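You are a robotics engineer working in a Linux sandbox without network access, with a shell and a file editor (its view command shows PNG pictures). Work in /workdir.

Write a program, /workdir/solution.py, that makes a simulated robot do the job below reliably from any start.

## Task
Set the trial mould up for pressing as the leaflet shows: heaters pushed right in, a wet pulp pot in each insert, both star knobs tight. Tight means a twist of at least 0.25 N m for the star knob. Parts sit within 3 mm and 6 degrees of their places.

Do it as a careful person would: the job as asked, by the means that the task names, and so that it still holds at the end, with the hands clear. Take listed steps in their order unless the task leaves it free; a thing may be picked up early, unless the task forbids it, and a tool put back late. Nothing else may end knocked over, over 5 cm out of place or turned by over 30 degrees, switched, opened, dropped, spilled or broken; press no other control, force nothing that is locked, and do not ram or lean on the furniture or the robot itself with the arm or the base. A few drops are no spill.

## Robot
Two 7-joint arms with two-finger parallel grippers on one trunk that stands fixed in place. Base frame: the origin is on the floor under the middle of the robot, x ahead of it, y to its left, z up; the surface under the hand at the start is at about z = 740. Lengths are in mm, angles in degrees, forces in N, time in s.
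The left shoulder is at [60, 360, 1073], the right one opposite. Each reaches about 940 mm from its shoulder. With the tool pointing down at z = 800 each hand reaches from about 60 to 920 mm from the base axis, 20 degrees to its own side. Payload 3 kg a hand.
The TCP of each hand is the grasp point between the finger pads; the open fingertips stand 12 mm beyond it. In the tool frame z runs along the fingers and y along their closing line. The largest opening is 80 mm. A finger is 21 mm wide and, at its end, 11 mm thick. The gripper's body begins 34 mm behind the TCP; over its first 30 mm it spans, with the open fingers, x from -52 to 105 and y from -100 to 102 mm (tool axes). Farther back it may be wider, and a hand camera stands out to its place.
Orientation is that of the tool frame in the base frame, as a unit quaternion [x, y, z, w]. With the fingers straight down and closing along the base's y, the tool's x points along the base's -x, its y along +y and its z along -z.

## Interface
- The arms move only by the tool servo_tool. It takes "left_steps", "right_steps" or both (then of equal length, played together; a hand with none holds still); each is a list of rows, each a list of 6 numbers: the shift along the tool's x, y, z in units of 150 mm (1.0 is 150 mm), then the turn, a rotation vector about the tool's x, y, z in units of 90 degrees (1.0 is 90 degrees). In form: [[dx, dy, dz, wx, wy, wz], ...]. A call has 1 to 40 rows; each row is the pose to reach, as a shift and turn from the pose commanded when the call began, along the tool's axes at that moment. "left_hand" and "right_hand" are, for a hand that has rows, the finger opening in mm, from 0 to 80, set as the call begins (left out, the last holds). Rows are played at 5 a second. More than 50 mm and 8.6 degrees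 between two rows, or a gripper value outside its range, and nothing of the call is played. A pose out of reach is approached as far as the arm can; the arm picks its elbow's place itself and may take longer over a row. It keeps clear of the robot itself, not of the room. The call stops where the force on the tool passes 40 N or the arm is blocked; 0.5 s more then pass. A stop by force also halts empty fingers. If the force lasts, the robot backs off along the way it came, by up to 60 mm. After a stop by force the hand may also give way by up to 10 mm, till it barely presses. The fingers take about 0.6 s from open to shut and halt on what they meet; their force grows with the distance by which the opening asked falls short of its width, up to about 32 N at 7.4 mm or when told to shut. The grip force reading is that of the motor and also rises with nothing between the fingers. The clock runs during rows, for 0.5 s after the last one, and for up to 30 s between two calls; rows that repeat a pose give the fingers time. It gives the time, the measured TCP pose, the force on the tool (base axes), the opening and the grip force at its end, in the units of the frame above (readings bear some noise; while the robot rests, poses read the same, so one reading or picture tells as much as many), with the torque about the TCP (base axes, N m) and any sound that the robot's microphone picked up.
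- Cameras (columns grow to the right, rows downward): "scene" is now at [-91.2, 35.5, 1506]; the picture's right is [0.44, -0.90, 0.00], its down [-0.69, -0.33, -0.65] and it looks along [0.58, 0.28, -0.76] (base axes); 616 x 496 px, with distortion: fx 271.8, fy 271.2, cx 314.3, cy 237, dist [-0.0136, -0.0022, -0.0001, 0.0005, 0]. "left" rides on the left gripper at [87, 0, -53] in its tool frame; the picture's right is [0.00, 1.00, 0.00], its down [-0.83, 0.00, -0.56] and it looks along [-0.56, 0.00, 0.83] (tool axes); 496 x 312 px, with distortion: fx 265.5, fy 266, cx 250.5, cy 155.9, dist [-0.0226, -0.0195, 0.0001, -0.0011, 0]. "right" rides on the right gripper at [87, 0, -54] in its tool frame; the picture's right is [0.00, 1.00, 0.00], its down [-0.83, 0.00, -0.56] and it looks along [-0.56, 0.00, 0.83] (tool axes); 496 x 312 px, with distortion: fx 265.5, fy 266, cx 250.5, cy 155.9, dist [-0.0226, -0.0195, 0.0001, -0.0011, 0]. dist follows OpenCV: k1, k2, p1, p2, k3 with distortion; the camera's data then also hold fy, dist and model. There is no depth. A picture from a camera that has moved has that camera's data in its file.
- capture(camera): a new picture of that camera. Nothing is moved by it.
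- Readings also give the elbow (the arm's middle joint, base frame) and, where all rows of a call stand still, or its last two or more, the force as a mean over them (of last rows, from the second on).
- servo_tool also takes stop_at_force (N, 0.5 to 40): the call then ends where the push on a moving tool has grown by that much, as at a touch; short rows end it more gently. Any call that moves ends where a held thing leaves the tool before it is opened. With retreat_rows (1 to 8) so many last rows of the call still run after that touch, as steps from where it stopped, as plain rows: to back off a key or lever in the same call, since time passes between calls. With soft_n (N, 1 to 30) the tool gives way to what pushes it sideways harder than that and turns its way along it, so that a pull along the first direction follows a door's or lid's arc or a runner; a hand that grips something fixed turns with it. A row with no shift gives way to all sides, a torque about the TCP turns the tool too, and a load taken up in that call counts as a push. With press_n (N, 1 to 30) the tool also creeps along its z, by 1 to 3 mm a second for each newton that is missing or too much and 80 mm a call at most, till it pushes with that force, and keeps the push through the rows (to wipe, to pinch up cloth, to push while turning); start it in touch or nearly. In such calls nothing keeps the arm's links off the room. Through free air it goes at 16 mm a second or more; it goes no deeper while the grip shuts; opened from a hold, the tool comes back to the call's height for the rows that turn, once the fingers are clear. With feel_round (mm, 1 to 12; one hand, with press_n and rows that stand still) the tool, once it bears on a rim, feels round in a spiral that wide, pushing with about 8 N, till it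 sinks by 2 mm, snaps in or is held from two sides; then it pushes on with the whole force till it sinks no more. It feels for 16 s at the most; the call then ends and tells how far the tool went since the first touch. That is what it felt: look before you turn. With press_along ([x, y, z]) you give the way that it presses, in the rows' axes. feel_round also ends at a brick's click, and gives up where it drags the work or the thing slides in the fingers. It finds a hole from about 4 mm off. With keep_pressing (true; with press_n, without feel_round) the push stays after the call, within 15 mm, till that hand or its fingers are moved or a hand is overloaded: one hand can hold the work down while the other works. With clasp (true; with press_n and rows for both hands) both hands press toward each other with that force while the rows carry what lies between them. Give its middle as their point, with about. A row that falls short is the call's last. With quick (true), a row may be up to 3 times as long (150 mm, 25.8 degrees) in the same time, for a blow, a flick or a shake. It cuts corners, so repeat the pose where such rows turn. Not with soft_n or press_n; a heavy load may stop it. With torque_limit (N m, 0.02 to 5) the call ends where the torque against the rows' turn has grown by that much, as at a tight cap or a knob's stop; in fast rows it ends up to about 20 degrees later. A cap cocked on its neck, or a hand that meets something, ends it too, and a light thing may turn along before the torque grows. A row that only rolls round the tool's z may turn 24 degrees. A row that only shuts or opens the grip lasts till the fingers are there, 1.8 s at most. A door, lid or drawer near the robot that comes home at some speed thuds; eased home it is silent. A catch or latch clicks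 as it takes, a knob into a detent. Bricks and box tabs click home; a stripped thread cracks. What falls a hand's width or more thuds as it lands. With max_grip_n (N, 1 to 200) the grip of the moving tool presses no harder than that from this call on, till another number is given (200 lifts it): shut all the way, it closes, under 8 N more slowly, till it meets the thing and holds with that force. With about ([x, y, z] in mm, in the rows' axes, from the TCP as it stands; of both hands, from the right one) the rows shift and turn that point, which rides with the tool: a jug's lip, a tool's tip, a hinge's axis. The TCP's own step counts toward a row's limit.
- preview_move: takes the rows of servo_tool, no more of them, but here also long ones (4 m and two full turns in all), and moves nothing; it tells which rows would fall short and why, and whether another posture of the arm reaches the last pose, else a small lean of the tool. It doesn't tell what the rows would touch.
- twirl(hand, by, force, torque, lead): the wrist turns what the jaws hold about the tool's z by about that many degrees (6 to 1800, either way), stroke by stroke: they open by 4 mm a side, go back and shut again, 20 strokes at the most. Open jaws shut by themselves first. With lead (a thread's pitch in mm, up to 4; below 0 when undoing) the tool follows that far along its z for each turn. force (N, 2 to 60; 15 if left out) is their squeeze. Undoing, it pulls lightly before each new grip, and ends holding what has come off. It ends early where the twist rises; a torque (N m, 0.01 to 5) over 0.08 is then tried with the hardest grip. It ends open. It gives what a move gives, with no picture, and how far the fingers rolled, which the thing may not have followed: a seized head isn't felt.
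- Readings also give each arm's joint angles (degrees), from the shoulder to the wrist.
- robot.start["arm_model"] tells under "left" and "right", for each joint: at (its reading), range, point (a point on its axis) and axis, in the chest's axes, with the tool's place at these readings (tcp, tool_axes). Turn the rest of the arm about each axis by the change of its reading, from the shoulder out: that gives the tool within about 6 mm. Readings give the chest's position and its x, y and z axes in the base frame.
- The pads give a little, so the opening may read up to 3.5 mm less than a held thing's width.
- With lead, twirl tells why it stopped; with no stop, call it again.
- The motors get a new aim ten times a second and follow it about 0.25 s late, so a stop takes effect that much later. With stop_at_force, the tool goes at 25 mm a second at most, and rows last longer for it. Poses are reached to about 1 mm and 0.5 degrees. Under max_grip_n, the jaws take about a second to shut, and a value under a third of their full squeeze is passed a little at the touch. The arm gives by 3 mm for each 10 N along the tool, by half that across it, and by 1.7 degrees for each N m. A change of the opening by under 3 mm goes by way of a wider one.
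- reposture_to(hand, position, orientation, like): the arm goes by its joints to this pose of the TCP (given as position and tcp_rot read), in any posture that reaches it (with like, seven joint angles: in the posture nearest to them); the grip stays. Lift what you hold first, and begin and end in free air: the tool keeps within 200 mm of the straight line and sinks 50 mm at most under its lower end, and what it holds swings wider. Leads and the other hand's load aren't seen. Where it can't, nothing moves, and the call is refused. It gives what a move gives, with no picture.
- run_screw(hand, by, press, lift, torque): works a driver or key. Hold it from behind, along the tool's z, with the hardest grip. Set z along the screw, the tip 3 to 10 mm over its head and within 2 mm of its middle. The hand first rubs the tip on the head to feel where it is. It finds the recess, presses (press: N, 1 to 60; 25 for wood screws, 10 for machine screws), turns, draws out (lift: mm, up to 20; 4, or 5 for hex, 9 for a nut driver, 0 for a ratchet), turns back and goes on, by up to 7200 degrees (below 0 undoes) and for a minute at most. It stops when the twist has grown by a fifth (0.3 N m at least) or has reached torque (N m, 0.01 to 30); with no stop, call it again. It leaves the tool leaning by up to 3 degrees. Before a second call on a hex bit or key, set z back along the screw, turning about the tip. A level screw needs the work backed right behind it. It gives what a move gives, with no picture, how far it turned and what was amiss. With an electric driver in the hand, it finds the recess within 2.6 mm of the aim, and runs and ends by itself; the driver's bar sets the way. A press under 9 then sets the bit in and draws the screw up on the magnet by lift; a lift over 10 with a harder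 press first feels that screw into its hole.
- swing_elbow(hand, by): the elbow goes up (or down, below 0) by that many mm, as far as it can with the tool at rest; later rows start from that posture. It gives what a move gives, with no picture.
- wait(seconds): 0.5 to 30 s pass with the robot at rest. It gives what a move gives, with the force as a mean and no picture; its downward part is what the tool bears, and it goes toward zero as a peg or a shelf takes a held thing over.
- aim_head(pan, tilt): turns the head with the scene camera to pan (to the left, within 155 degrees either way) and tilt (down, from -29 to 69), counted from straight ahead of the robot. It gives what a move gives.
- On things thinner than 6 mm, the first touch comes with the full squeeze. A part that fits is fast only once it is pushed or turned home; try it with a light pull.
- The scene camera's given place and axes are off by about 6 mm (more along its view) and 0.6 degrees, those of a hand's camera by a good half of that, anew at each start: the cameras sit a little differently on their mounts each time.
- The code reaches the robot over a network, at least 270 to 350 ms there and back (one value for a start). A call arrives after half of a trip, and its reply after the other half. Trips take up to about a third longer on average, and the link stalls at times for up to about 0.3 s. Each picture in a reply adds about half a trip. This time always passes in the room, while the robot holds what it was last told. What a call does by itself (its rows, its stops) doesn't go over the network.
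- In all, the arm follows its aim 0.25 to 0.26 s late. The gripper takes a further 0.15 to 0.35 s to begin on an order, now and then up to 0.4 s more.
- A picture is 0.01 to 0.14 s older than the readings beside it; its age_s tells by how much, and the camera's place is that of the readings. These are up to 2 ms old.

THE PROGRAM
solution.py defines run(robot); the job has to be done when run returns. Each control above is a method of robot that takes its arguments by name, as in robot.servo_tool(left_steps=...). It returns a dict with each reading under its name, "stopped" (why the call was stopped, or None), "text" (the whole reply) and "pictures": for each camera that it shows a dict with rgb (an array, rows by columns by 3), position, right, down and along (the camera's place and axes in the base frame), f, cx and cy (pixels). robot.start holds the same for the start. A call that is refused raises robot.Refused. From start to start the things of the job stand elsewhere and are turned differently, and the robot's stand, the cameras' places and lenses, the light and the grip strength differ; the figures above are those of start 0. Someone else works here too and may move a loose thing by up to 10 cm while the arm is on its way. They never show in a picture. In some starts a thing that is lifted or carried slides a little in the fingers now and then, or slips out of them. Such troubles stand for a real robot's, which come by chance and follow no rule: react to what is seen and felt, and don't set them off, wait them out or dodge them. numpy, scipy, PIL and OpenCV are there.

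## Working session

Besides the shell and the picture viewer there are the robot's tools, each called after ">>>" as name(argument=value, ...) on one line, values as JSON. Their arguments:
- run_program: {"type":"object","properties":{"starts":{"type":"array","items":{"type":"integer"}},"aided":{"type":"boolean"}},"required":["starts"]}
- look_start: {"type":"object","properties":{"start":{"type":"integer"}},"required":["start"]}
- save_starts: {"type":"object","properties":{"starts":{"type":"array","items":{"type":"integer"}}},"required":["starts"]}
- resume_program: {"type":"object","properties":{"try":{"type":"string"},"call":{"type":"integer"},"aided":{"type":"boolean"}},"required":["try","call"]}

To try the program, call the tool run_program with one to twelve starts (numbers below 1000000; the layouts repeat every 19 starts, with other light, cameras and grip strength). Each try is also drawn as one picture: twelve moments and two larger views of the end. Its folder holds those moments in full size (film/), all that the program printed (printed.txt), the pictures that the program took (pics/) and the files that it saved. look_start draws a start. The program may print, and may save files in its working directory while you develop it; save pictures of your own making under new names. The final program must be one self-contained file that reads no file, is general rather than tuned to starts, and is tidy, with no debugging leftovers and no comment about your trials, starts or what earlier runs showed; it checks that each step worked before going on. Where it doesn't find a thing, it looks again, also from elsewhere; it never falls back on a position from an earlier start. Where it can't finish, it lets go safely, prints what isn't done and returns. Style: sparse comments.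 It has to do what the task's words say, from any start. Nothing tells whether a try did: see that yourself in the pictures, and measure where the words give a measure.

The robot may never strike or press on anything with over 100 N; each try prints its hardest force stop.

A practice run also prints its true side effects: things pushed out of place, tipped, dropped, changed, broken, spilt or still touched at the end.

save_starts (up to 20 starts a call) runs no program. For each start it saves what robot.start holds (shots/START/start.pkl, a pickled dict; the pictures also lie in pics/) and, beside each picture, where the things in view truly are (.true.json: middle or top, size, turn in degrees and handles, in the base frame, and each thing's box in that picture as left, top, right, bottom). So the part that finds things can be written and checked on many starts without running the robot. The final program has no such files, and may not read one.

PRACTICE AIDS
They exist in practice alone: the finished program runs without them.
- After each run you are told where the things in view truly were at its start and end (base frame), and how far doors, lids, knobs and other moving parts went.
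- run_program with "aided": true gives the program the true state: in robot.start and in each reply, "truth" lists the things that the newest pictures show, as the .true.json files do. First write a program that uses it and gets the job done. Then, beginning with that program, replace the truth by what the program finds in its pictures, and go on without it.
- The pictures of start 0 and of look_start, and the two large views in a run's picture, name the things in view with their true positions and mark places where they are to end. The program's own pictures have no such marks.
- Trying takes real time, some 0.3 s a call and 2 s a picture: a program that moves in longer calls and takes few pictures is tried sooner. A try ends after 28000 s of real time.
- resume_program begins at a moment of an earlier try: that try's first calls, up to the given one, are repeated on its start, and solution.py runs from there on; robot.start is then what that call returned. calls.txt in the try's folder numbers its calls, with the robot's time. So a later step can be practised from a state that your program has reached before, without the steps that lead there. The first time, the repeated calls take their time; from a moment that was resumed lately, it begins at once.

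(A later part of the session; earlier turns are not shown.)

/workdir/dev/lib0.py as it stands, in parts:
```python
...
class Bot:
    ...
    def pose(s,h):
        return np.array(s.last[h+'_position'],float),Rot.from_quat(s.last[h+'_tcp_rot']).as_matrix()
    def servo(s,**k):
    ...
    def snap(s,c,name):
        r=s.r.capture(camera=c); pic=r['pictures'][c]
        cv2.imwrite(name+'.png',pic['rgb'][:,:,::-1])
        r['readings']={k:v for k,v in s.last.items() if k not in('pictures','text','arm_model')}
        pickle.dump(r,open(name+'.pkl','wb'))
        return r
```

```bash
cd /workdir; ls runs; grep -v ^move runs/005*/printed.txt
```

```text
002_start1
003_start8
004_start8
005_start27
005_start8
runs/005_start27/printed.txt:right_0 [543.1, 100.5, 999.2] [543.9, 99.4, 999.3] [543.9, 99.4, 999.3] [-0.001, 0.956, 0.0, -0.294] [-0.001, 0.956, 0.0, -0.294]
runs/005_start27/printed.txt:right_1 [547.0, 99.0, 918.2] [547.3, 99.0, 918.4] [547.3, 99.0, 918.4] [-0.003, 0.956, -0.001, -0.292] [-0.003, 0.956, -0.001, -0.292]
runs/005_start27/printed.txt:right_2 [467.7, 102.2, 916.5] [467.3, 102.4, 916.2] [467.2, 102.5, 916.2] [0.003, 1.0, -0.001, 0.0] [0.003, 1.0, -0.001, 0.001]
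runs/005_start27/printed.txt:right_3 [428.2, 99.2, 909.2] [428.1, 99.2, 908.9] [428.1, 99.2, 908.9] [-0.003, 0.991, 0.001, 0.131] [-0.003, 0.991, 0.001, 0.131]
runs/005_start27/printed.txt:right_4 [475.1, 70.2, 926.9] [475.3, 70.3, 926.9] [475.3, 70.3, 926.9] [-0.381, 0.925, 0.002, 0.0] [-0.381, 0.925, 0.002, 0.0]
runs/005_start27/printed.txt:right_5 [505.3, 52.1, 934.1] [505.3, 52.2, 934.2] [505.3, 52.2, 934.2] [-0.707, 0.707, -0.003, 0.0] [-0.707, 0.707, -0.003, 0.0]
runs/005_start27/printed.txt:right_6 [504.6, 142.2, 939.1] [504.8, 142.1, 938.6] [505.3, 141.8, 937.4] [0.677, -0.675, 0.206, 0.207] [0.677, -0.675, 0.206, 0.207]
runs/005_start27/printed.txt:right_7 [520.1, 82.9, 940.6] [520.4, 82.5, 940.3] [520.4, 82.5, 940.4] [0.919, -0.384, 0.08, 0.034] [0.919, -0.384, 0.08, 0.034]
runs/005_start27/printed.txt:right_8 [527.2, 97.6, 939.5] [527.1, 97.6, 939.8] [527.1, 97.6, 939.8] [0.993, -0.085, 0.087, 0.008] [0.993, -0.085, 0.087, 0.008]
runs/005_start27/printed.txt:right_9 [504.7, 76.5, 942.8] [504.9, 76.5, 942.6] [504.9, 76.5, 942.6] [0.705, -0.704, 0.061, 0.06] [0.705, -0.704, 0.061, 0.06]
runs/005_start27/printed.txt:right_10 [482.6, 100.2, 939.0] [482.5, 100.0, 938.9] [482.5, 100.0, 938.9] [0.001, 0.996, -0.003, -0.088] [0.001, 0.996, -0.003, -0.088]
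runs/005_start27/printed.txt:right_11 [488.7, 113.5, 942.0] [489.0, 113.3, 942.1] [489.0, 113.3, 942.1] [0.34, 0.936, 0.033, -0.083] [0.34, 0.936, 0.033, -0.083]
runs/005_start27/printed.txt:left_0 [546.4, 99.0, 998.3] [546.8, 98.9, 998.6] [546.8, 98.9, 998.6] [0.0, 0.956, -0.001, -0.292] [0.0, 0.956, -0.001, -0.292]
runs/005_start27/printed.txt:left_1 [546.6, 100.9, 917.0] [546.7, 100.8, 916.8] [546.7, 100.8, 916.8] [0.0, 0.956, 0.0, -0.292] [0.0, 0.956, 0.0, -0.292]
runs/005_start27/printed.txt:left_2 [468.7, 99.6, 917.6] [468.7, 99.6, 917.5] [468.7, 99.6, 917.6] [-0.002, 1.0, 0.0, -0.001] [-0.002, 1.0, 0.0, -0.001]
runs/005_start27/printed.txt:left_3 [429.1, 101.7, 909.8] [428.5, 99.0, 910.1] [428.5, 99.0, 910.2] [0.001, 0.991, 0.003, 0.13] [0.001, 0.991, 0.003, 0.13]
runs/005_start27/printed.txt:left_4 [472.9, 132.4, 927.4] [472.9, 132.4, 927.4] [472.9, 132.4, 927.4] [0.384, 0.923, 0.0, 0.004] [0.384, 0.924, -0.001, 0.004]
runs/005_start27/printed.txt:left_5 [507.3, 148.5, 934.3] [507.4, 149.0, 934.0] [507.4, 149.0, 934.0] [0.707, 0.707, -0.003, -0.001] [0.707, 0.707, -0.003, -0.001]
runs/005_start27/printed.txt:left_6 [505.8, 57.1, 936.5] [505.8, 57.5, 936.4] [505.8, 57.5, 936.4] [0.676, 0.677, 0.207, -0.204] [0.676, 0.677, 0.207, -0.204]
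runs/005_start27/printed.txt:left_7 [521.5, 115.0, 940.3] [521.5, 115.1, 940.1] [521.5, 115.1, 940.1] [0.92, 0.381, 0.081, -0.036] [0.92, 0.381, 0.081, -0.036]
runs/005_start27/printed.txt:left_8 [526.0, 104.9, 942.5] [525.9, 105.0, 942.5] [525.9, 105.0, 942.5] [0.992, 0.089, 0.087, -0.009] [0.992, 0.089, 0.087, -0.008]
runs/005_start27/printed.txt:left_9 [504.3, 123.3, 939.4] [504.2, 123.3, 939.4] [504.2, 123.3, 939.4] [0.706, 0.703, 0.059, -0.062] [0.706, 0.703, 0.059, -0.062]
runs/005_start27/printed.txt:left_10 [482.6, 100.6, 942.1] [482.7, 100.7, 942.0] [482.7, 100.7, 942.0] [0.001, 0.996, -0.001, -0.087] [0.001, 0.996, -0.001, -0.087]
runs/005_start27/printed.txt:left_11 [488.3, 83.6, 940.5] [488.8, 84.1, 940.5] [488.8, 84.1, 940.5] [-0.341, 0.936, -0.032, -0.081] [-0.341, 0.936, -0.032, -0.081]
runs/005_start8/printed.txt:right_0 [545.6, 100.2, 997.0] [545.5, 100.2, 997.0] [545.5, 100.2, 997.0] [0.001, 0.957, 0.002, -0.291] [0.001, 0.957, 0.002, -0.291]
runs/005_start8/printed.txt:right_1 [546.4, 99.2, 918.0] [546.4, 99.2, 918.2] [546.3, 99.2, 918.1] [0.001, 0.956, -0.002, -0.293] [0.001, 0.956, -0.002, -0.293]
runs/005_start8/printed.txt:right_2 [467.9, 99.4, 917.4] [468.1, 99.4, 917.1] [468.0, 99.4, 917.1] [-0.003, 1.0, 0.002, -0.004] [-0.003, 1.0, 0.002, -0.004]
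runs/005_start8/printed.txt:right_3 [429.4, 100.5, 912.0] [429.7, 100.2, 911.9] [429.7, 100.2, 911.9] [0.002, 0.991, -0.002, 0.133] [0.002, 0.991, -0.002, 0.133]
runs/005_start8/printed.txt:right_4 [473.9, 70.7, 926.4] [474.4, 70.5, 926.6] [474.4, 70.5, 926.5] [-0.384, 0.923, 0.0, 0.002] [-0.384, 0.923, 0.0, 0.002]
runs/005_start8/printed.txt:right_5 [503.9, 51.6, 933.5] [503.6, 51.8, 933.6] [503.6, 51.8, 933.5] [0.707, -0.707, 0.0, 0.003] [0.707, -0.707, 0.0, 0.003]
runs/005_start8/printed.txt:right_6 [506.1, 141.2, 937.3] [506.1, 141.1, 937.3] [506.1, 141.1, 937.3] [0.677, -0.677, 0.204, 0.204] [0.677, -0.677, 0.204, 0.204]
runs/005_start8/printed.txt:right_7 [522.4, 85.4, 942.6] [519.7, 84.4, 941.0] [519.8, 84.4, 941.0] [0.919, -0.383, 0.083, 0.035] [0.919, -0.383, 0.083, 0.035]
runs/005_start8/printed.txt:right_8 [528.1, 96.7, 941.5] [528.0, 96.5, 941.5] [528.0, 96.5, 941.4] [0.993, -0.084, 0.086, 0.006] [0.993, -0.084, 0.086, 0.006]
runs/005_start8/printed.txt:right_9 [503.8, 76.9, 941.6] [503.8, 77.1, 941.6] [503.8, 77.1, 941.6] [0.705, -0.704, 0.064, 0.061] [0.705, -0.704, 0.064, 0.061]
runs/005_start8/printed.txt:right_10 [483.0, 101.4, 940.5] [483.0, 101.2, 940.1] [483.0, 101.2, 940.2] [0.0, 0.996, 0.0, -0.086] [0.0, 0.996, 0.0, -0.086]
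runs/005_start8/printed.txt:right_11 [488.6, 114.8, 939.7] [488.7, 114.7, 939.4] [488.7, 114.7, 939.4] [0.341, 0.936, 0.027, -0.084] [0.341, 0.936, 0.027, -0.084]
runs/005_start8/printed.txt:left_0 [546.4, 100.6, 998.4] [546.3, 99.5, 996.4] [546.3, 99.5, 996.3] [-0.002, 0.956, 0.0, -0.292] [-0.002, 0.956, 0.0, -0.292]
runs/005_start8/printed.txt:left_1 [544.8, 100.2, 919.6] [544.8, 100.3, 919.2] [544.8, 100.2, 919.2] [-0.002, 0.957, 0.0, -0.291] [-0.002, 0.957, 0.0, -0.291]
runs/005_start8/printed.txt:left_2 [469.1, 100.4, 916.8] [469.3, 100.5, 917.2] [469.3, 100.5, 917.2] [0.0, 1.0, 0.0, -0.004] [0.0, 1.0, 0.0, -0.004]
runs/005_start8/printed.txt:left_3 [428.3, 99.0, 911.8] [429.4, 100.7, 912.1] [429.4, 100.7, 912.1] [0.003, 0.991, -0.003, 0.133] [0.003, 0.991, -0.003, 0.133]
runs/005_start8/printed.txt:left_4 [474.9, 128.8, 925.0] [474.9, 128.8, 925.0] [474.9, 128.8, 925.0] [0.381, 0.925, 0.0, 0.0] [0.381, 0.925, 0.0, 0.0]
runs/005_start8/printed.txt:left_5 [504.7, 149.7, 933.6] [504.5, 149.5, 933.5] [504.5, 149.5, 933.5] [0.707, 0.707, -0.002, 0.0] [0.707, 0.707, -0.002, 0.0]
runs/005_start8/printed.txt:left_6 [503.4, 57.2, 939.0] [503.3, 57.3, 938.9] [503.3, 57.3, 938.9] [0.674, 0.678, 0.21, -0.205] [0.674, 0.678, 0.21, -0.205]
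runs/005_start8/printed.txt:left_7 [521.7, 115.9, 940.8] [521.8, 115.9, 940.7] [521.8, 115.9, 940.7] [0.922, 0.378, 0.079, -0.037] [0.922, 0.378, 0.079, -0.037]
runs/005_start8/printed.txt:left_8 [529.1, 105.0, 939.4] [528.9, 105.0, 939.2] [528.9, 105.0, 939.2] [0.992, 0.089, 0.09, -0.007] [0.992, 0.089, 0.09, -0.007]
runs/005_start8/printed.txt:left_9 [503.8, 121.5, 942.4] [503.9, 121.6, 942.4] [503.9, 121.6, 942.4] [0.707, 0.702, 0.06, -0.061] [0.707, 0.702, 0.06, -0.061]
runs/005_start8/printed.txt:left_10 [482.3, 100.3, 939.9] [482.3, 100.3, 939.9] [482.3, 100.3, 939.9] [-0.002, 0.996, 0.001, -0.092] [-0.002, 0.996, 0.001, -0.092]
runs/005_start8/printed.txt:left_11 [488.6, 85.3, 941.7] [488.5, 85.1, 941.5] [488.5, 85.1, 941.5] [-0.34, 0.936, -0.032, -0.08] [-0.34, 0.936, -0.032, -0.08]
```

```bash
cd /workdir; cat > dev/vis0.py <<'E'
import numpy as np, cv2, pickle
from scipy.spatial.transform import Rotation as Rot
from scipy.optimize import least_squares
np.set_printoptions(precision=2,suppress=True,linewidth=200)
class View:
    def __init__(s,pic):
        s.rgb=pic['rgb']; s.R=np.c_[pic['right'],pic['down'],pic['along']]
        u,_,v=np.linalg.svd(s.R); s.R=u@v
        s.p=np.array(pic['position'],float)
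        s.K=np.array([[pic['f'],0,pic['cx']],[0,pic['fy'],pic['cy']],[0,0,1]]); s.d=np.array(pic['dist'],float)
        s.im=cv2.GaussianBlur(s.rgb.astype(np.float32),(0,0),0.5)
    def project(s,P,R=None,p=None):
        R=s.R if R is None else R; p=s.p if p is None else p
        Q=(np.asarray(P,float)-p)@R; z=np.maximum(Q[...,2],1); x=Q[...,0]/z; y=Q[...,1]/z
        k1,k2,p1,p2,k3=s.d; r2=np.minimum(x*x+y*y,2.5); g=1+r2*(k1+r2*(k2+r2*k3))
        return np.stack([s.K[0,0]*(x*g+2*p1*x*y+p2*(r2+2*x*x))+s.K[0,2], s.K[1,1]*(y*g+p1*(r2+2*y*y)+2*p2*x*y)+s.K[1,2]],-1)
    def sample(s,uv,im=None):
        im=s.im if im is None else im
        uv=uv.astype(np.float32)
        return cv2.remap(im,uv[...,0],uv[...,1],cv2.INTER_CUBIC,borderMode=cv2.BORDER_REPLICATE)
    def plane(s,o,ax,ay,w,h,res):
        X,Y=np.meshgrid(np.arange(-w,w+1e-6,res),np.arange(-h,h+1e-6,res))
        P=np.array(o,float)+X[...,None]*np.array(ax)+Y[...,None]*np.array(ay)
        return np.clip(s.sample(s.project(P),s.rgb.astype(np.float32)),0,255).astype(np.uint8)
    def edges(s,P,T,r):
        uv=s.project(P); t=s.project(P+0.2*T)-uv; t/=np.linalg.norm(t,axis=1,keepdims=True)+1e-9
        n=np.c_[-t[:,1],t[:,0]]; k=np.arange(-r-1,r+1.01,0.25)
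        pr=sum(s.sample(uv[:,None]+k[None,:,None]*n[:,None]+o*t[:,None]) for o in(-.7,0,.7))/3
        g=np.linalg.norm(pr[:,4:]-pr[:,:-4],axis=2); k=k[2:-2]
        pk=(g[:,1:-1]>=g[:,:-2])&(g[:,1:-1]>g[:,2:])
        sc=g[:,1:-1]*pk*np.exp(-.5*(k[1:-1]/r)**2); i=sc.argmax(1)+1; a=np.arange(len(P))
        den=g[a,i-1]-2*g[a,i]+g[a,i+1]
        off=k[i]+0.25*0.5*(g[a,i-1]-g[a,i+1])/np.minimum(den,-1e-6)
        H,W=s.rgb.shape[:2]
        ok=(sc.max(1)>6)&(uv[:,0]>3)&(uv[:,0]<W-4)&(uv[:,1]>3)&(uv[:,1]<H-4)
        return uv+off[:,None]*n,n,ok
def circ(c,r,n,ax=(1,0,0),ay=(0,1,0)):
    a=np.arange(n)*2*np.pi/n; ax=np.array(ax,float); ay=np.array(ay,float)
    return np.array(c,float)+r*(np.cos(a)[:,None]*ax+np.sin(a)[:,None]*ay), -np.sin(a)[:,None]*ax+np.cos(a)[:,None]*ay
def line(a,b,n):
    a=np.array(a,float);b=np.array(b,float); t=(np.arange(n)+.5)/n
    return a+t[:,None]*(b-a), np.tile((b-a)/np.linalg.norm(b-a),(n,1))
def cat(L): return np.vstack([l[0] for l in L]),np.vstack([l[1] for l in L])
def load(f):
    r=pickle.load(open(f,'rb')); v=View(list(r['pictures'].values())[0]); v.r=r; return v
def draw(v,P,s=3,col=(255,0,0),im=None):
    if im is None: im=cv2.resize(v.rgb,None,fx=s,fy=s,interpolation=cv2.INTER_CUBIC)
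    for u in v.project(P): cv2.circle(im,tuple(np.round(((u+.5)*s-.5)*16).astype(int).tolist()),16,col,-1,cv2.LINE_AA,4)
    return im
E
cat > tmp/ba.py <<'E'
import sys; sys.path.insert(0,'dev')
from vis0 import *
import glob
V=[load(f'runs/005_start{s}/{h}_{i}.pkl') for s in (8,27) for h in ('left','right') for i in range(12)]
B=np.array([505,100,0.])
names='a b z rp pitch sx sy rs hx hy rh zs'.split()
g0=np.array([50,130,788,27.5,64,38,117,5,-40,-32,4.5,788.])
def model(g):
    a,b,z,rp,pitch,sx,sy,rs,hx,hy,rh,zs=g
    L=[line((a,-b,z),(a,b,z),30),line((-a,-b,z),(-a,b,z),30),line((-a,b,z),(a,b,z),14),line((-a,-b,z),(a,-b,z),14)]
    L+=[circ((0,k*pitch,z),rp,30) for k in(-1,0,1)]+[circ((i*sx,j*sy,zs),rs,10) for i in(-1,1) for j in(-1,1)]+[circ((hx,hy,z),rh,10)]
    P,T=cat(L); return P+B,T
g=g0.copy()
for v in V: v.R0=v.R.copy(); v.p0=v.p.copy(); v.x=np.zeros(6)
def pose(v,x): return Rot.from_rotvec(x[3:],degrees=True).as_matrix()@v.R0, v.p0+x[:3]
for r in (8,6,4,3,2,1.5,1.5,1.5):
    P,T=model(g); M=[]
    for v in V:
        m,n,ok=v.edges(P,T,r); M.append((m,n,ok))
        f=lambda x: np.r_[((v.project(P[ok],*pose(v,x))-m[ok])*n[ok]).sum(1),x/[10,10,10,2,2,2]]
        v.x=least_squares(f,v.x,loss='cauchy',f_scale=r/4).x; v.R,v.p=pose(v,v.x)
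    if r<=4:
      for it in range(1):
        # joint step by Schur complement
        H=np.zeros((12,12)); bb=np.zeros(12); keep=[]
        for v,(m,n,ok) in zip(V,M):
            f=lambda x,g: ((v.project(model(g)[0][ok],*pose(v,x))-m[ok])*n[ok]).sum(1)
            e=f(v.x,g); w=1/(1+(e/(r/4))**2)/0.5**2
            Jx=np.array([(f(v.x+d*1e-3,g)-e)/1e-3 for d in np.eye(6)]).T; Jg=np.array([(f(v.x,g+d*1e-3)-e)/1e-3 for d in np.eye(12)]).T
            pr=np.diag(1/np.array([2,2,2,.4,.4,.4])**2)
            A=Jx.T@(w[:,None]*Jx)+pr; C=Jx.T@(w[:,None]*Jg); ex=Jx.T@(w*e)+pr@v.x
            Ai=np.linalg.inv(A); H+=Jg.T@(w[:,None]*Jg)-C.T@Ai@C; bb+=Jg.T@(w*e)-C.T@Ai@ex; keep.append((Ai,C,ex))
        dg=-np.linalg.solve(H+1e-3*np.eye(12),bb); g=g+dg
        for v,(Ai,C,ex) in zip(V,keep): v.x=v.x-Ai@(ex+C@dg); v.R,v.p=pose(v,v.x)
    print(r,dict(zip(names,np.round(g,2).tolist())))
for v in V[:24]: print(v.x)
pickle.dump([(v.R,v.p) for v in V],open('tmp/ba_poses.pkl','wb'))
P,T=model(g)
cv2.imwrite('tmp/a.png',np.vstack([draw(V[1],P)[150:800,100:1400],draw(V[3],P)[200:750,100:1400]])[:,:,::-1])
E
python3 tmp/ba.py
```

```text
8 {'a': 50.0, 'b': 130.0, 'z': 788.0, 'rp': 27.5, 'pitch': 64.0, 'sx': 38.0, 'sy': 117.0, 'rs': 5.0, 'hx': -40.0, 'hy': -32.0, 'rh': 4.5, 'zs': 788.0}
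6 {'a': 50.0, 'b': 130.0, 'z': 788.0, 'rp': 27.5, 'pitch': 64.0, 'sx': 38.0, 'sy': 117.0, 'rs': 5.0, 'hx': -40.0, 'hy': -32.0, 'rh': 4.5, 'zs': 788.0}
4 {'a': 49.1, 'b': 128.12, 'z': 790.36, 'rp': 26.68, 'pitch': 63.02, 'sx': 36.53, 'sy': 114.44, 'rs': 4.94, 'hx': -38.52, 'hy': -31.57, 'rh': 4.07, 'zs': 791.55}
3 {'a': 49.16, 'b': 128.29, 'z': 790.04, 'rp': 26.66, 'pitch': 63.09, 'sx': 36.55, 'sy': 114.54, 'rs': 4.96, 'hx': -38.5, 'hy': -31.61, 'rh': 4.08, 'zs': 791.33}
2 {'a': 49.16, 'b': 128.28, 'z': 790.08, 'rp': 26.67, 'pitch': 63.1, 'sx': 36.56, 'sy': 114.55, 'rs': 4.97, 'hx': -38.49, 'hy': -31.62, 'rh': 4.09, 'zs': 791.34}
1.5 {'a': 49.13, 'b': 128.2, 'z': 790.27, 'rp': 26.69, 'pitch': 63.08, 'sx': 36.54, 'sy': 114.52, 'rs': 4.96, 'hx': -38.47, 'hy': -31.61, 'rh': 4.11, 'zs': 791.48}
1.5 {'a': 49.11, 'b': 128.14, 'z': 790.42, 'rp': 26.7, 'pitch': 63.06, 'sx': 36.53, 'sy': 114.48, 'rs': 4.96, 'hx': -38.45, 'hy': -31.59, 'rh': 4.11, 'zs': 791.59}
1.5 {'a': 49.1, 'b': 128.11, 'z': 790.5, 'rp': 26.72, 'pitch': 63.07, 'sx': 36.53, 'sy': 114.47, 'rs': 4.96, 'hx': -38.44, 'hy': -31.59, 'rh': 4.12, 'zs': 791.64}
[-1.74 -1.81  0.54 -0.15  0.33 -0.13]
[-1.77 -1.92  2.3  -0.1   0.28 -0.1 ]
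[-4.36 -1.7   0.53  0.04  0.22 -0.25]
[13.88 -1.48 11.39  0.2   4.6  -0.02]
[-3.86  1.59 -0.24  0.2   0.31 -0.16]
[-0.15  2.44  0.09  0.32  0.11 -0.3 ]
[-0.86  1.56  1.63  0.26  0.06 -0.3 ]
[ 1.14  1.41  1.58  0.36 -0.23 -0.31]
[ 2.76  0.61  2.63  0.22 -0.12 -0.27]
[-0.43  1.09  1.21  0.37 -0.05 -0.14]
[-4.32 -2.98  0.13 -0.05  0.17 -0.35]
[-1.75 -4.25  1.91 -0.22  0.22 -0.27]
[ 0.93  1.49  2.31  0.12 -0.08  0.17]
[ 0.77  3.11  2.72  0.15 -0.11  0.13]
[ 0.06  2.01  2.38 -0.16 -0.06  0.15]
[-1.08  2.26  1.57 -0.03 -0.05  0.16]
[-0.83  0.34  1.85  0.04 -0.06  0.17]
[-1.85 -2.42  1.18  0.13 -0.06  0.36]
[-0.63  1.14  1.72  0.12 -0.12  0.17]
[-1.28 -1.54  2.52  0.    0.03  0.26]
[ 1.55 -1.06  1.09 -0.03  0.21  0.23]
[-1.53 -0.44  1.91 -0.01 -0.    0.35]
[-0.64  2.84  2.75 -0.13 -0.17  0.1 ]
[ 1.96  3.1   2.79 -0.01 -0.12  0.15]
```

View /workdir/tmp/a.png

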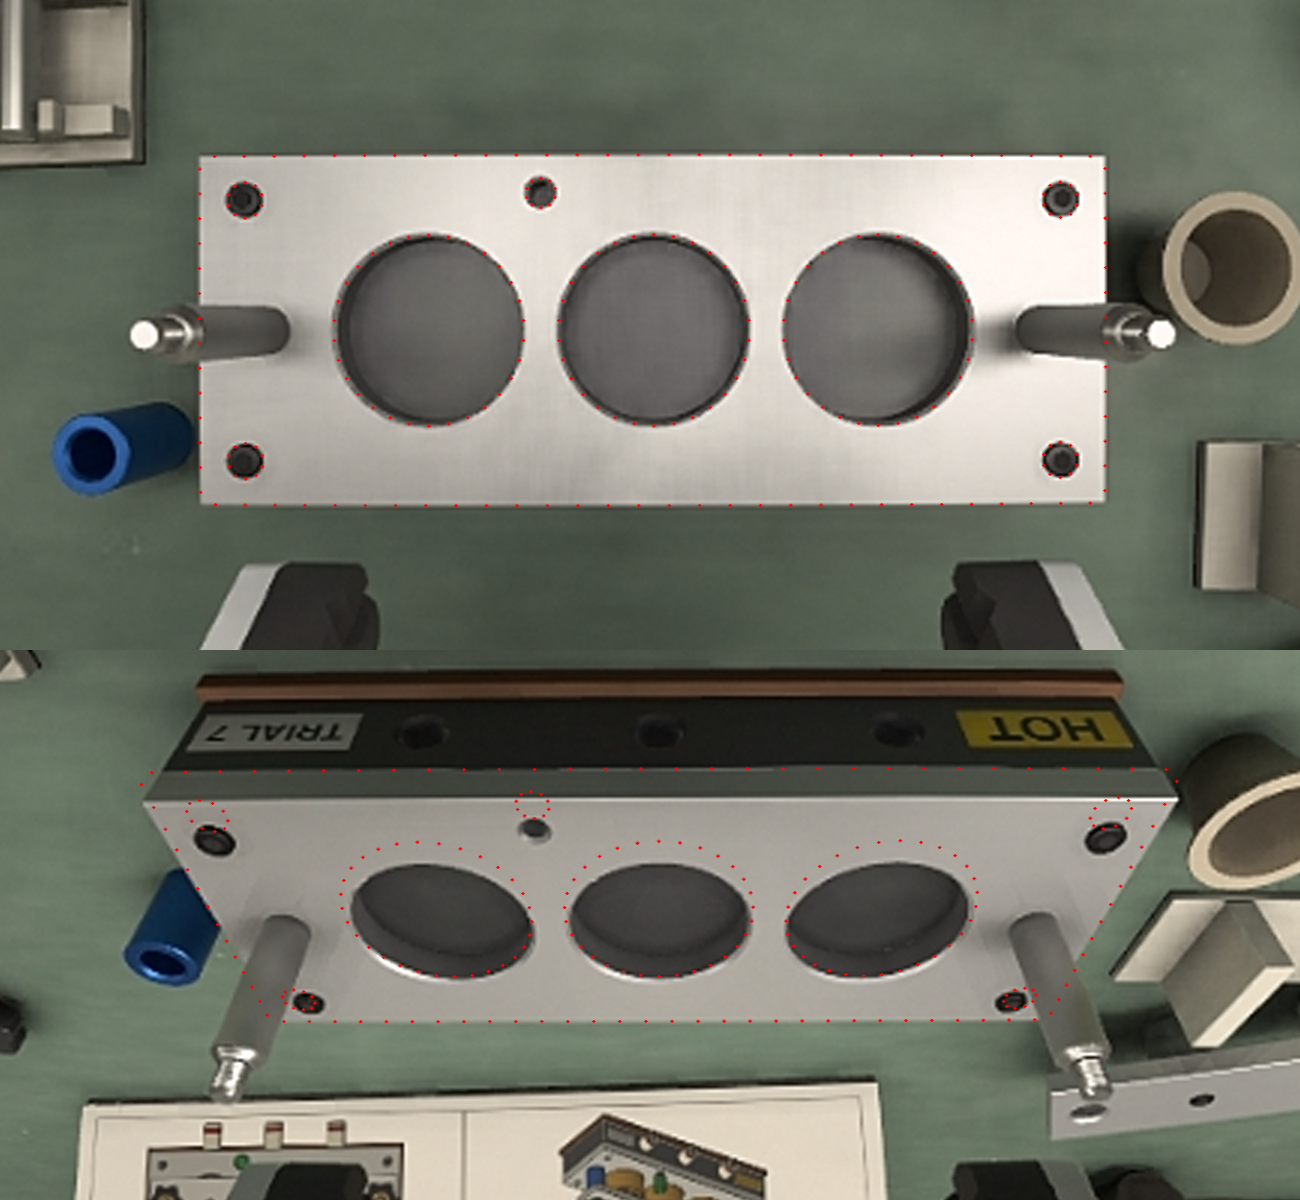

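```bash
cd /workdir; sed -i 's/g0=np.array(.*/g0=np.array([49,128,791,26.7,63,36.5,114.5,5,-38.5,-31.5,4.1,792.])/; s/for r in (8,6,4,3,2,1.5,1.5,1.5)/for r in (5,4,3,2,2,1.5,1.5,1.5,1.5,1.5)/; s/if r<=4/if r<=2/' tmp/ba.py; cat >> tmp/ba.py <<'E'
# hand-eye per group from readings
for gi in range(4):
    G=V[gi*12:gi*12+12]
    D=np.array([np.r_[v.R0.T@(v.p-v.p0),Rot.from_matrix(v.R0.T@v.R).as_rotvec(degrees=True)] for v in G])
    print('group',gi,'median',np.median(D,0),'std',D.std(0))
for v in V[:2]+V[3:4]:
    pass
ims=[]
for i in (3,15,27,39):
    v=V[i]; ims.append(v.plane((505-49,100,770),(0,-1,0),(0,0,-1),140,35,0.2))
for k,im in enumerate(ims):
    for y in range(-140,141,10): cv2.line(im,(int((y+140)/.2),0),(int((y+140)/.2),10),(255,0,0),1)
    for z in range(-30,31,10): cv2.line(im,(0,int((z+35)/.2)),(15,int((z+35)/.2)),(255,0,0),1)
cv2.imwrite('tmp/b.png',(255*(np.vstack(ims[:3])/255)**.6).astype(np.uint8)[:,:,::-1])
E
python3 tmp/ba.py | grep -v '^\['
```

```text
5 {'a': 49.0, 'b': 128.0, 'z': 791.0, 'rp': 26.7, 'pitch': 63.0, 'sx': 36.5, 'sy': 114.5, 'rs': 5.0, 'hx': -38.5, 'hy': -31.5, 'rh': 4.1, 'zs': 792.0}
4 {'a': 49.0, 'b': 128.0, 'z': 791.0, 'rp': 26.7, 'pitch': 63.0, 'sx': 36.5, 'sy': 114.5, 'rs': 5.0, 'hx': -38.5, 'hy': -31.5, 'rh': 4.1, 'zs': 792.0}
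3 {'a': 49.0, 'b': 128.0, 'z': 791.0, 'rp': 26.7, 'pitch': 63.0, 'sx': 36.5, 'sy': 114.5, 'rs': 5.0, 'hx': -38.5, 'hy': -31.5, 'rh': 4.1, 'zs': 792.0}
2 {'a': 48.48, 'b': 126.54, 'z': 793.65, 'rp': 26.36, 'pitch': 62.28, 'sx': 36.06, 'sy': 113.08, 'rs': 4.92, 'hx': -38.0, 'hy': -31.17, 'rh': 4.05, 'zs': 794.76}
2 {'a': 48.49, 'b': 126.56, 'z': 793.6, 'rp': 26.35, 'pitch': 62.29, 'sx': 36.07, 'sy': 113.07, 'rs': 4.91, 'hx': -37.98, 'hy': -31.19, 'rh': 4.05, 'zs': 794.76}
1.5 {'a': 48.49, 'b': 126.55, 'z': 793.61, 'rp': 26.37, 'pitch': 62.3, 'sx': 36.07, 'sy': 113.07, 'rs': 4.91, 'hx': -37.97, 'hy': -31.2, 'rh': 4.06, 'zs': 794.74}
1.5 {'a': 48.49, 'b': 126.53, 'z': 793.65, 'rp': 26.38, 'pitch': 62.31, 'sx': 36.07, 'sy': 113.06, 'rs': 4.9, 'hx': -37.97, 'hy': -31.2, 'rh': 4.07, 'zs': 794.78}
1.5 {'a': 48.48, 'b': 126.51, 'z': 793.7, 'rp': 26.39, 'pitch': 62.3, 'sx': 36.06, 'sy': 113.05, 'rs': 4.9, 'hx': -37.96, 'hy': -31.2, 'rh': 4.07, 'zs': 794.81}
1.5 {'a': 48.47, 'b': 126.5, 'z': 793.71, 'rp': 26.4, 'pitch': 62.31, 'sx': 36.06, 'sy': 113.04, 'rs': 4.9, 'hx': -37.95, 'hy': -31.19, 'rh': 4.07, 'zs': 794.82}
1.5 {'a': 48.47, 'b': 126.49, 'z': 793.74, 'rp': 26.4, 'pitch': 62.31, 'sx': 36.06, 'sy': 113.03, 'rs': 4.9, 'hx': -37.95, 'hy': -31.19, 'rh': 4.07, 'zs': 794.84}
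group 0 median [-1.58 -1.56 -1.78  0.28 -0.13  0.19] std [0.86 0.93 0.93 0.07 0.1  0.07]
group 1 median [ 1.86  1.7  -1.86 -0.1   0.12 -0.17] std [0.9  0.93 0.56 0.06 0.1  0.07]
group 2 median [-1.07 -1.5   2.84  0.07  0.08 -0.44] std [0.87 1.42 0.89 0.07 0.09 0.06]
group 3 median [-0.86 -0.61  1.49  0.14  0.06  0.22] std [0.72 1.31 0.8  0.06 0.07 0.07]
```

View /workdir/tmp/b.png

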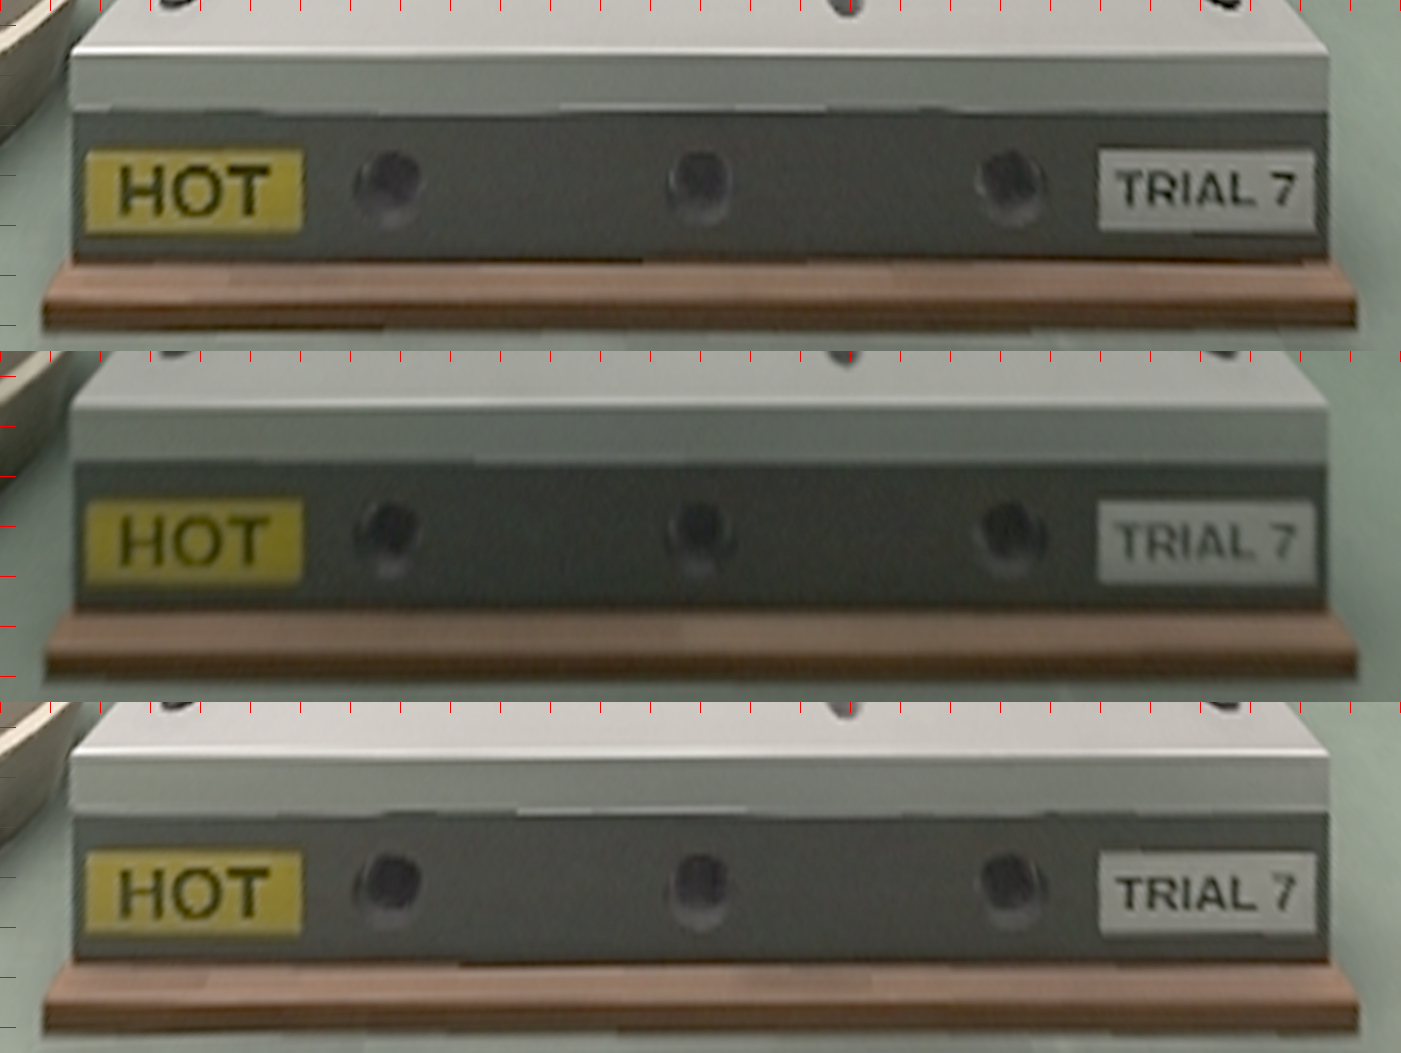

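```bash
cd /workdir; cat > dev/lib1.py <<'E'
import numpy as np, cv2, pickle, json
from scipy.spatial.transform import Rotation as Rot
np.set_printoptions(precision=1,suppress=True,linewidth=200)
CAM_P=np.array([87.,0,-53.5]); 
def rz(d): return Rot.from_euler('z',d,degrees=True).as_matrix()
def ry(d): return Rot.from_euler('y',d,degrees=True).as_matrix()
def rx(d): return Rot.from_euler('x',d,degrees=True).as_matrix()
DOWN=np.diag([-1.,1,-1])
def ori(yaw=0,pitch=0): return rz(yaw)@ry(-pitch)@DOWN   # pitch>0: fingers lean forward
class Bot:
    def __init__(s,robot):
        s.r=robot; s.last=robot.start; s.cmd={h:s.read(h) for h in('left','right')}; s.n={'left':1,'right':1}
    def read(s,h):
        return np.array(s.last[h+'_position'],float),Rot.from_quat(s.last[h+'_tcp_rot']).as_matrix()
    def show(s,h,tag):
        r=s.last; p,R=s.cmd[h]
        print(f"{r['clock']:.1f} {tag} {h} cmd",p,'d',s.read(h)[0]-p,Rot.from_matrix(s.read(h)[1]@R.T).as_rotvec(degrees=True),'F',r[h+'_contact_force'],'T',r[h+'_wrist_torque'],'w',r[h+'_gripper_width'],r[h+'_gripper_force'],r['stopped'] or '',[l for l in r['text'].split('\n') if not l.startswith(('left','right','chest','head','clock'))] or '')
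    def move(s,h,p=None,R=None,d=None,step=45,astep=8,grip=None,hold=0,tag='',filt=True,**k):
        p0,R0=s.cmd[h]
        if R is None: R=R0
        p=p0.copy() if p is None else np.array(p,float)
        if d is not None: p=p+d
        dd=R0.T@(p-p0); w=Rot.from_matrix(R0.T@R).as_rotvec(degrees=True)
        n=int(max(1,np.ceil(np.linalg.norm(dd)/step),np.ceil(np.linalg.norm(w)/astep)))
        rows=[list(np.r_[dd*i/n/150,w*i/n/90]) for i in list(range(1,n+1))+[n]*hold]
        if grip is not None: k[h+'_hand']=grip
        r=s.last=s.r.servo_tool(**{h+'_steps':rows},**k)
        s.cmd[h]=(p,R); s.show(h,tag)
        q=s.read(h)[0]
        if r['stopped'] or 'press_n' in k or np.linalg.norm(q-p)>8: s.cmd[h]=(q,R); s.n[h]=1
        elif filt and np.linalg.norm(dd)>3: s.n[h]+=1; s.cmd[h]=(p+(q-p)/s.n[h],R)
        return r
    def wait(s,h,t=0.5,tag='wait'):
        s.last=s.r.wait(seconds=t); s.show(h,tag)
    def look(s,h,target,dist,yaw,pitch):
        R=ori(yaw,pitch); al=R@np.array([-0.563,0,0.826])
        p=np.array(target,float)-al*dist-R@CAM_P
        return p,R
    def snap(s,c,name):
        r=s.r.capture(camera=c); pic=r['pictures'][c]
        cv2.imwrite(name+'.png',pic['rgb'][:,:,::-1])
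        r['readings']={k:v for k,v in s.last.items() if k not in('pictures','text','arm_model')}; r['cmd']=dict(s.cmd)
        pickle.dump(r,open(name+'.pkl','wb'))
        return r
    def truth(s,r,name):
        t=[(t['centre'],t['yaw'],t['tilt']) for t in r.get('truth',[]) if t['name']==name]; print('   TRUE',name,t); return t
E
cat > dev/ex4.py <<'E'
def run(robot):
    b=Bot(robot)
    B=np.array([505,100,790.])
    def shot(h,name,t,dist,yaw,pitch):
        p,R=b.look(h,t,dist,yaw,pitch)
        b.move(h,p,R,hold=2,filt=False); r=b.snap(h,name)
    b.move('right',[450,-500,1080],ori(),filt=False)
    i=0; h='left'
    for dist,yaw,pitch in((300,0,-34),(220,0,-34),(220,0,0),(230,0,15),(230,45,0),(240,90,0),(240,90,-34),(240,135,-10),(240,170,-10),(240,90,-10),(240,0,-10),(240,-40,-10)):
        shot(h,f'{h}_{i}',B,dist,-yaw,pitch); i+=1
    b.move(h,[470,100,900],ori(),hold=2,filt=False); b.snap(h,'left_12')
    for i,d in enumerate(([1,0,0],[0,1,0],[0,0,1],[-2,0,0],[0,-2,0],[0,0,-2])):
        b.move(h,d=np.array(d,float),filt=False); b.snap(h,f'left_{13+i}')
    b.move(h,[470,131,830],grip=0,hold=2,filt=False); b.snap(h,'left_19')
    b.move(h,[470,131,790],step=3,stop_at_force=4,tag='touch top'); b.wait(h); b.snap(h,'left_20')
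    b.move(h,hold=2,tag='zero'); b.snap(h,'left_21')
    b.move(h,d=np.array([0,0,30.]),hold=2,filt=False); b.snap(h,'left_22')
    b.move(h,[400,131,830],filt=False)
    b.move(h,[410,160,770],filt=False)
    b.move(h,[410,160,740],step=3,stop_at_force=4,tag='touch table'); b.wait(h)
    b.move(h,[410,160,950],grip=60)
    # hands look at each other
    b.move('left',[560,30,950],ori(-90),hold=2)
    for j,(t,dist,yaw,pitch) in enumerate((([560,30,975],230,90,40),([560,30,960],150,90,45),([560,30,960],150,50,45))):
        p,R=b.look('right',t,dist,yaw,pitch); b.move('right',p,R,hold=2); b.snap('right',f'fing_{j}')
    b.move('right',[450,-400,1000],ori(60,20))
    b.move('left',[560,30,950],ori(0),hold=2)
    p,R=b.look('right',[560,30,990],300,90,40); b.move('right',p,R,hold=2); b.snap('right',f'fing_3')
E
cat dev/lib1.py dev/ex4.py > solution.py
```

```text
(no output)
```

>>> run_program(starts=[8], aided=true)

```text
start 8: the program ran to its end; ended at 91 s after 64 calls; force stops 0; side effects: none; picture: runs/006_start8/film.png
truly, at the start (base frame, mm): cartridge heater middle [395.0, -108.0, 764.0], turned -89.0 degrees; cavity insert middle [354.0, 228.0, 760.0], turned 20.0 degrees; wet pulp pot middle [486.0, 283.0, 756.0], turned 177.0 degrees; cartridge heater middle [396.0, -166.0, 764.0], turned -89.0 degrees; cavity insert middle [324.0, 374.0, 760.0], turned 86.0 degrees; wet pulp pot middle [396.0, 370.0, 756.0], turned -96.0 degrees; cartridge heater middle [397.0, -224.0, 764.0], turned -89.0 degrees; cavity insert middle [393.0, 568.0, 760.0], turned -122.0 degrees; wet pulp pot middle [393.0, 453.0, 756.0], turned -107.0 degrees; heat sensor middle [482.0, -229.0, 759.0], turned -40.0 degrees; punch plate middle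 [615.0, 397.0, 763.0], turned -70.0 degrees; stop sleeve middle [543.0, -74.0, 758.0], turned -59.0 degrees; stop sleeve middle [360.0, 118.0, 758.0], turned -41.0 degrees; star knob middle [533.0, -320.0, 749.0], turned -107.0 degrees; star knob middle [620.0, -208.0, 749.0], turned 94.0 degrees; mould leaflet middle [790.0, 6.0, 873.0], turned -86.0 degrees
truly, at the end (base frame, mm): cartridge heater middle [395.0, -108.0, 764.0], turned -89.0 degrees; cavity insert middle [354.0, 228.0, 760.0], turned 20.0 degrees; wet pulp pot middle [486.0, 283.0, 756.0], turned 177.0 degrees; cartridge heater middle [396.0, -166.0, 764.0], turned -89.0 degrees; cavity insert middle [324.0, 374.0, 760.0], turned 86.0 degrees; wet pulp pot middle [396.0, 370.0, 756.0], turned -96.0 degrees; cartridge heater middle [397.0, -224.0, 764.0], turned -89.0 degrees; cavity insert middle [393.0, 568.0, 760.0], turned -122.0 degrees; wet pulp pot middle [393.0, 453.0, 756.0], turned -107.0 degrees; heat sensor middle [482.0, -229.0, 759.0], turned -40.0 degrees; punch plate middle [615.0, 397.0, 763.0], turned -70.0 degrees; stop sleeve middle [543.0, -74.0, 758.0], turned -59.0 degrees; stop sleeve middle [360.0, 118.0, 758.0], turned -41.0 degrees; star knob middle [533.0, -320.0, 749.0], turned -107.0 degrees; star knob middle [620.0, -208.0, 749.0], turned 94.0 degrees; mould base middle [505.0, 100.0, 794.0], turned -90.0 degrees
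left hand): the force on the tool changed by as much as was asked; the commanded pose now lies on the row's line, as far along as the tool got ["stopped in row 12 (left hand): the force on the tool changed by as much as was asked; the commanded pose now lies on the row's line, as far along as the tool got"]
56.7 wait left cmd [468.2 130.8 803.5] d [ 0.2 -0.1  0. ] [0. 0. 0.] F [0.3, 0.0, 0.2] T [0.03, -0.01, 0.02] w 0.0 21.0  
58.7 zero left cmd [468.2 130.8 803.5] d [ 0.2 -0.1  0. ] [0. 0. 0.] F [-1.0, 0.2, 0.1] T [0.0, -0.03, 0.01] w 0.0 21.1  
60.7  left cmd [468.2 130.8 833.5] d [ 0.3 -0.1  0.2] [ 0.  -0.1  0. ] F [-0.2, -0.2, 0.0] T [0.03, 0.0, -0.02] w 0.0 21.2  
62.5  left cmd [400. 131. 830.] d [ 0.5 -0.5  0.6] [ 0.  -0.1  0. ] F [0.4, 0.3, 0.4] T [-0.03, 0.03, 0.0] w 0.0 21.2  
63.7  left cmd [410. 160. 770.] d [ 0.2 -1.1  1.8] [0. 0. 0.] F [0.0, 0.4, 0.7] T [0.01, -0.02, 0.02] w 0.0 20.4  
66.2 touch table left cmd [410. 160. 740.] d [ 0.3 -1.3 12.2] [0. 0. 0.] F [0.7, 1.0, -0.3] T [0.01, -0.03, 0.02] w 0.0 20.7 stopped in row 8 (left hand): the force on the tool changed by as much as was asked; the commanded pose now lies on the row's line, as far along as the tool got ["stopped in row 8 (left hand): the force on the tool changed by as much as was asked; the commanded pose now lies on the row's line, as far along as the tool got"]
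67.5 wait left cmd [410.3 158.7 752.2] d [-0.1  0.   0. ] [ 0.  -0.1  0. ] F [-0.6, -0.6, -0.6] T [-0.01, 0.02, 0.02] w 0.0 21.1  
69.3  left cmd [410. 160. 950.] d [-1.5  0.8  0.5] [-0.1  0.   0. ] F [1.0, 0.1, -0.1] T [0.02, 0.01, 0.01] w 60.0 0.2  
73.0  left cmd [560.  30. 950.] d [0.3 0.5 0.4] [0.2 0.2 0.1] F [0.6, 0.5, 0.2] T [0.01, -0.03, 0.01] w 60.0 0.0  
76.9  right cmd [ 560.   -90.3 1052.2] d [0.6 0.8 0.3] [-0.1  0.1 -0.2] F [0.5, -0.1, -0.2] T [0.01, 0.0, -0.04] w 80.0 0.0  
79.0  right cmd [ 560.   -18.  1011.6] d [ 2.8 -8.3  1.2] [0.3 0.2 0.9] F [-0.9, -20.3, 6.3] T [0.07, 0.34, 0.93] w 80.0 0.0  
80.8  right cmd [ 529.2   -6.8 1011.6] d [ 28.4 -20.7   1.4] [ 0.1  0.3 31.8] F [2.7, -29.5, 5.8] T [0.12, 0.31, 1.25] w 78.6 0.1  
84.0  right cmd [ 450. -400. 1000.] d [200.1  10.8  -1.1] [ 0.2 -0.  30.8] F [0.2, 0.8, 0.7] T [-0.04, -0.02, 0.02] w 80.0 0.1  
87.7  left cmd [560.  30. 950.] d [-0.2 -0.4 -0.4] [0.  0.  0.1] F [0.1, -0.4, 0.4] T [-0.01, 0.02, -0.03] w 60.0 0.1  
90.1  right cmd [ 560.  -157.6 1086.2] d [-106.1  -77.    -1.2] [-0.1  0.3 30.4] F [-0.7, 0.2, 0.2] T [-0.03, 0.01, 0.03] w 80.0 0.0
```

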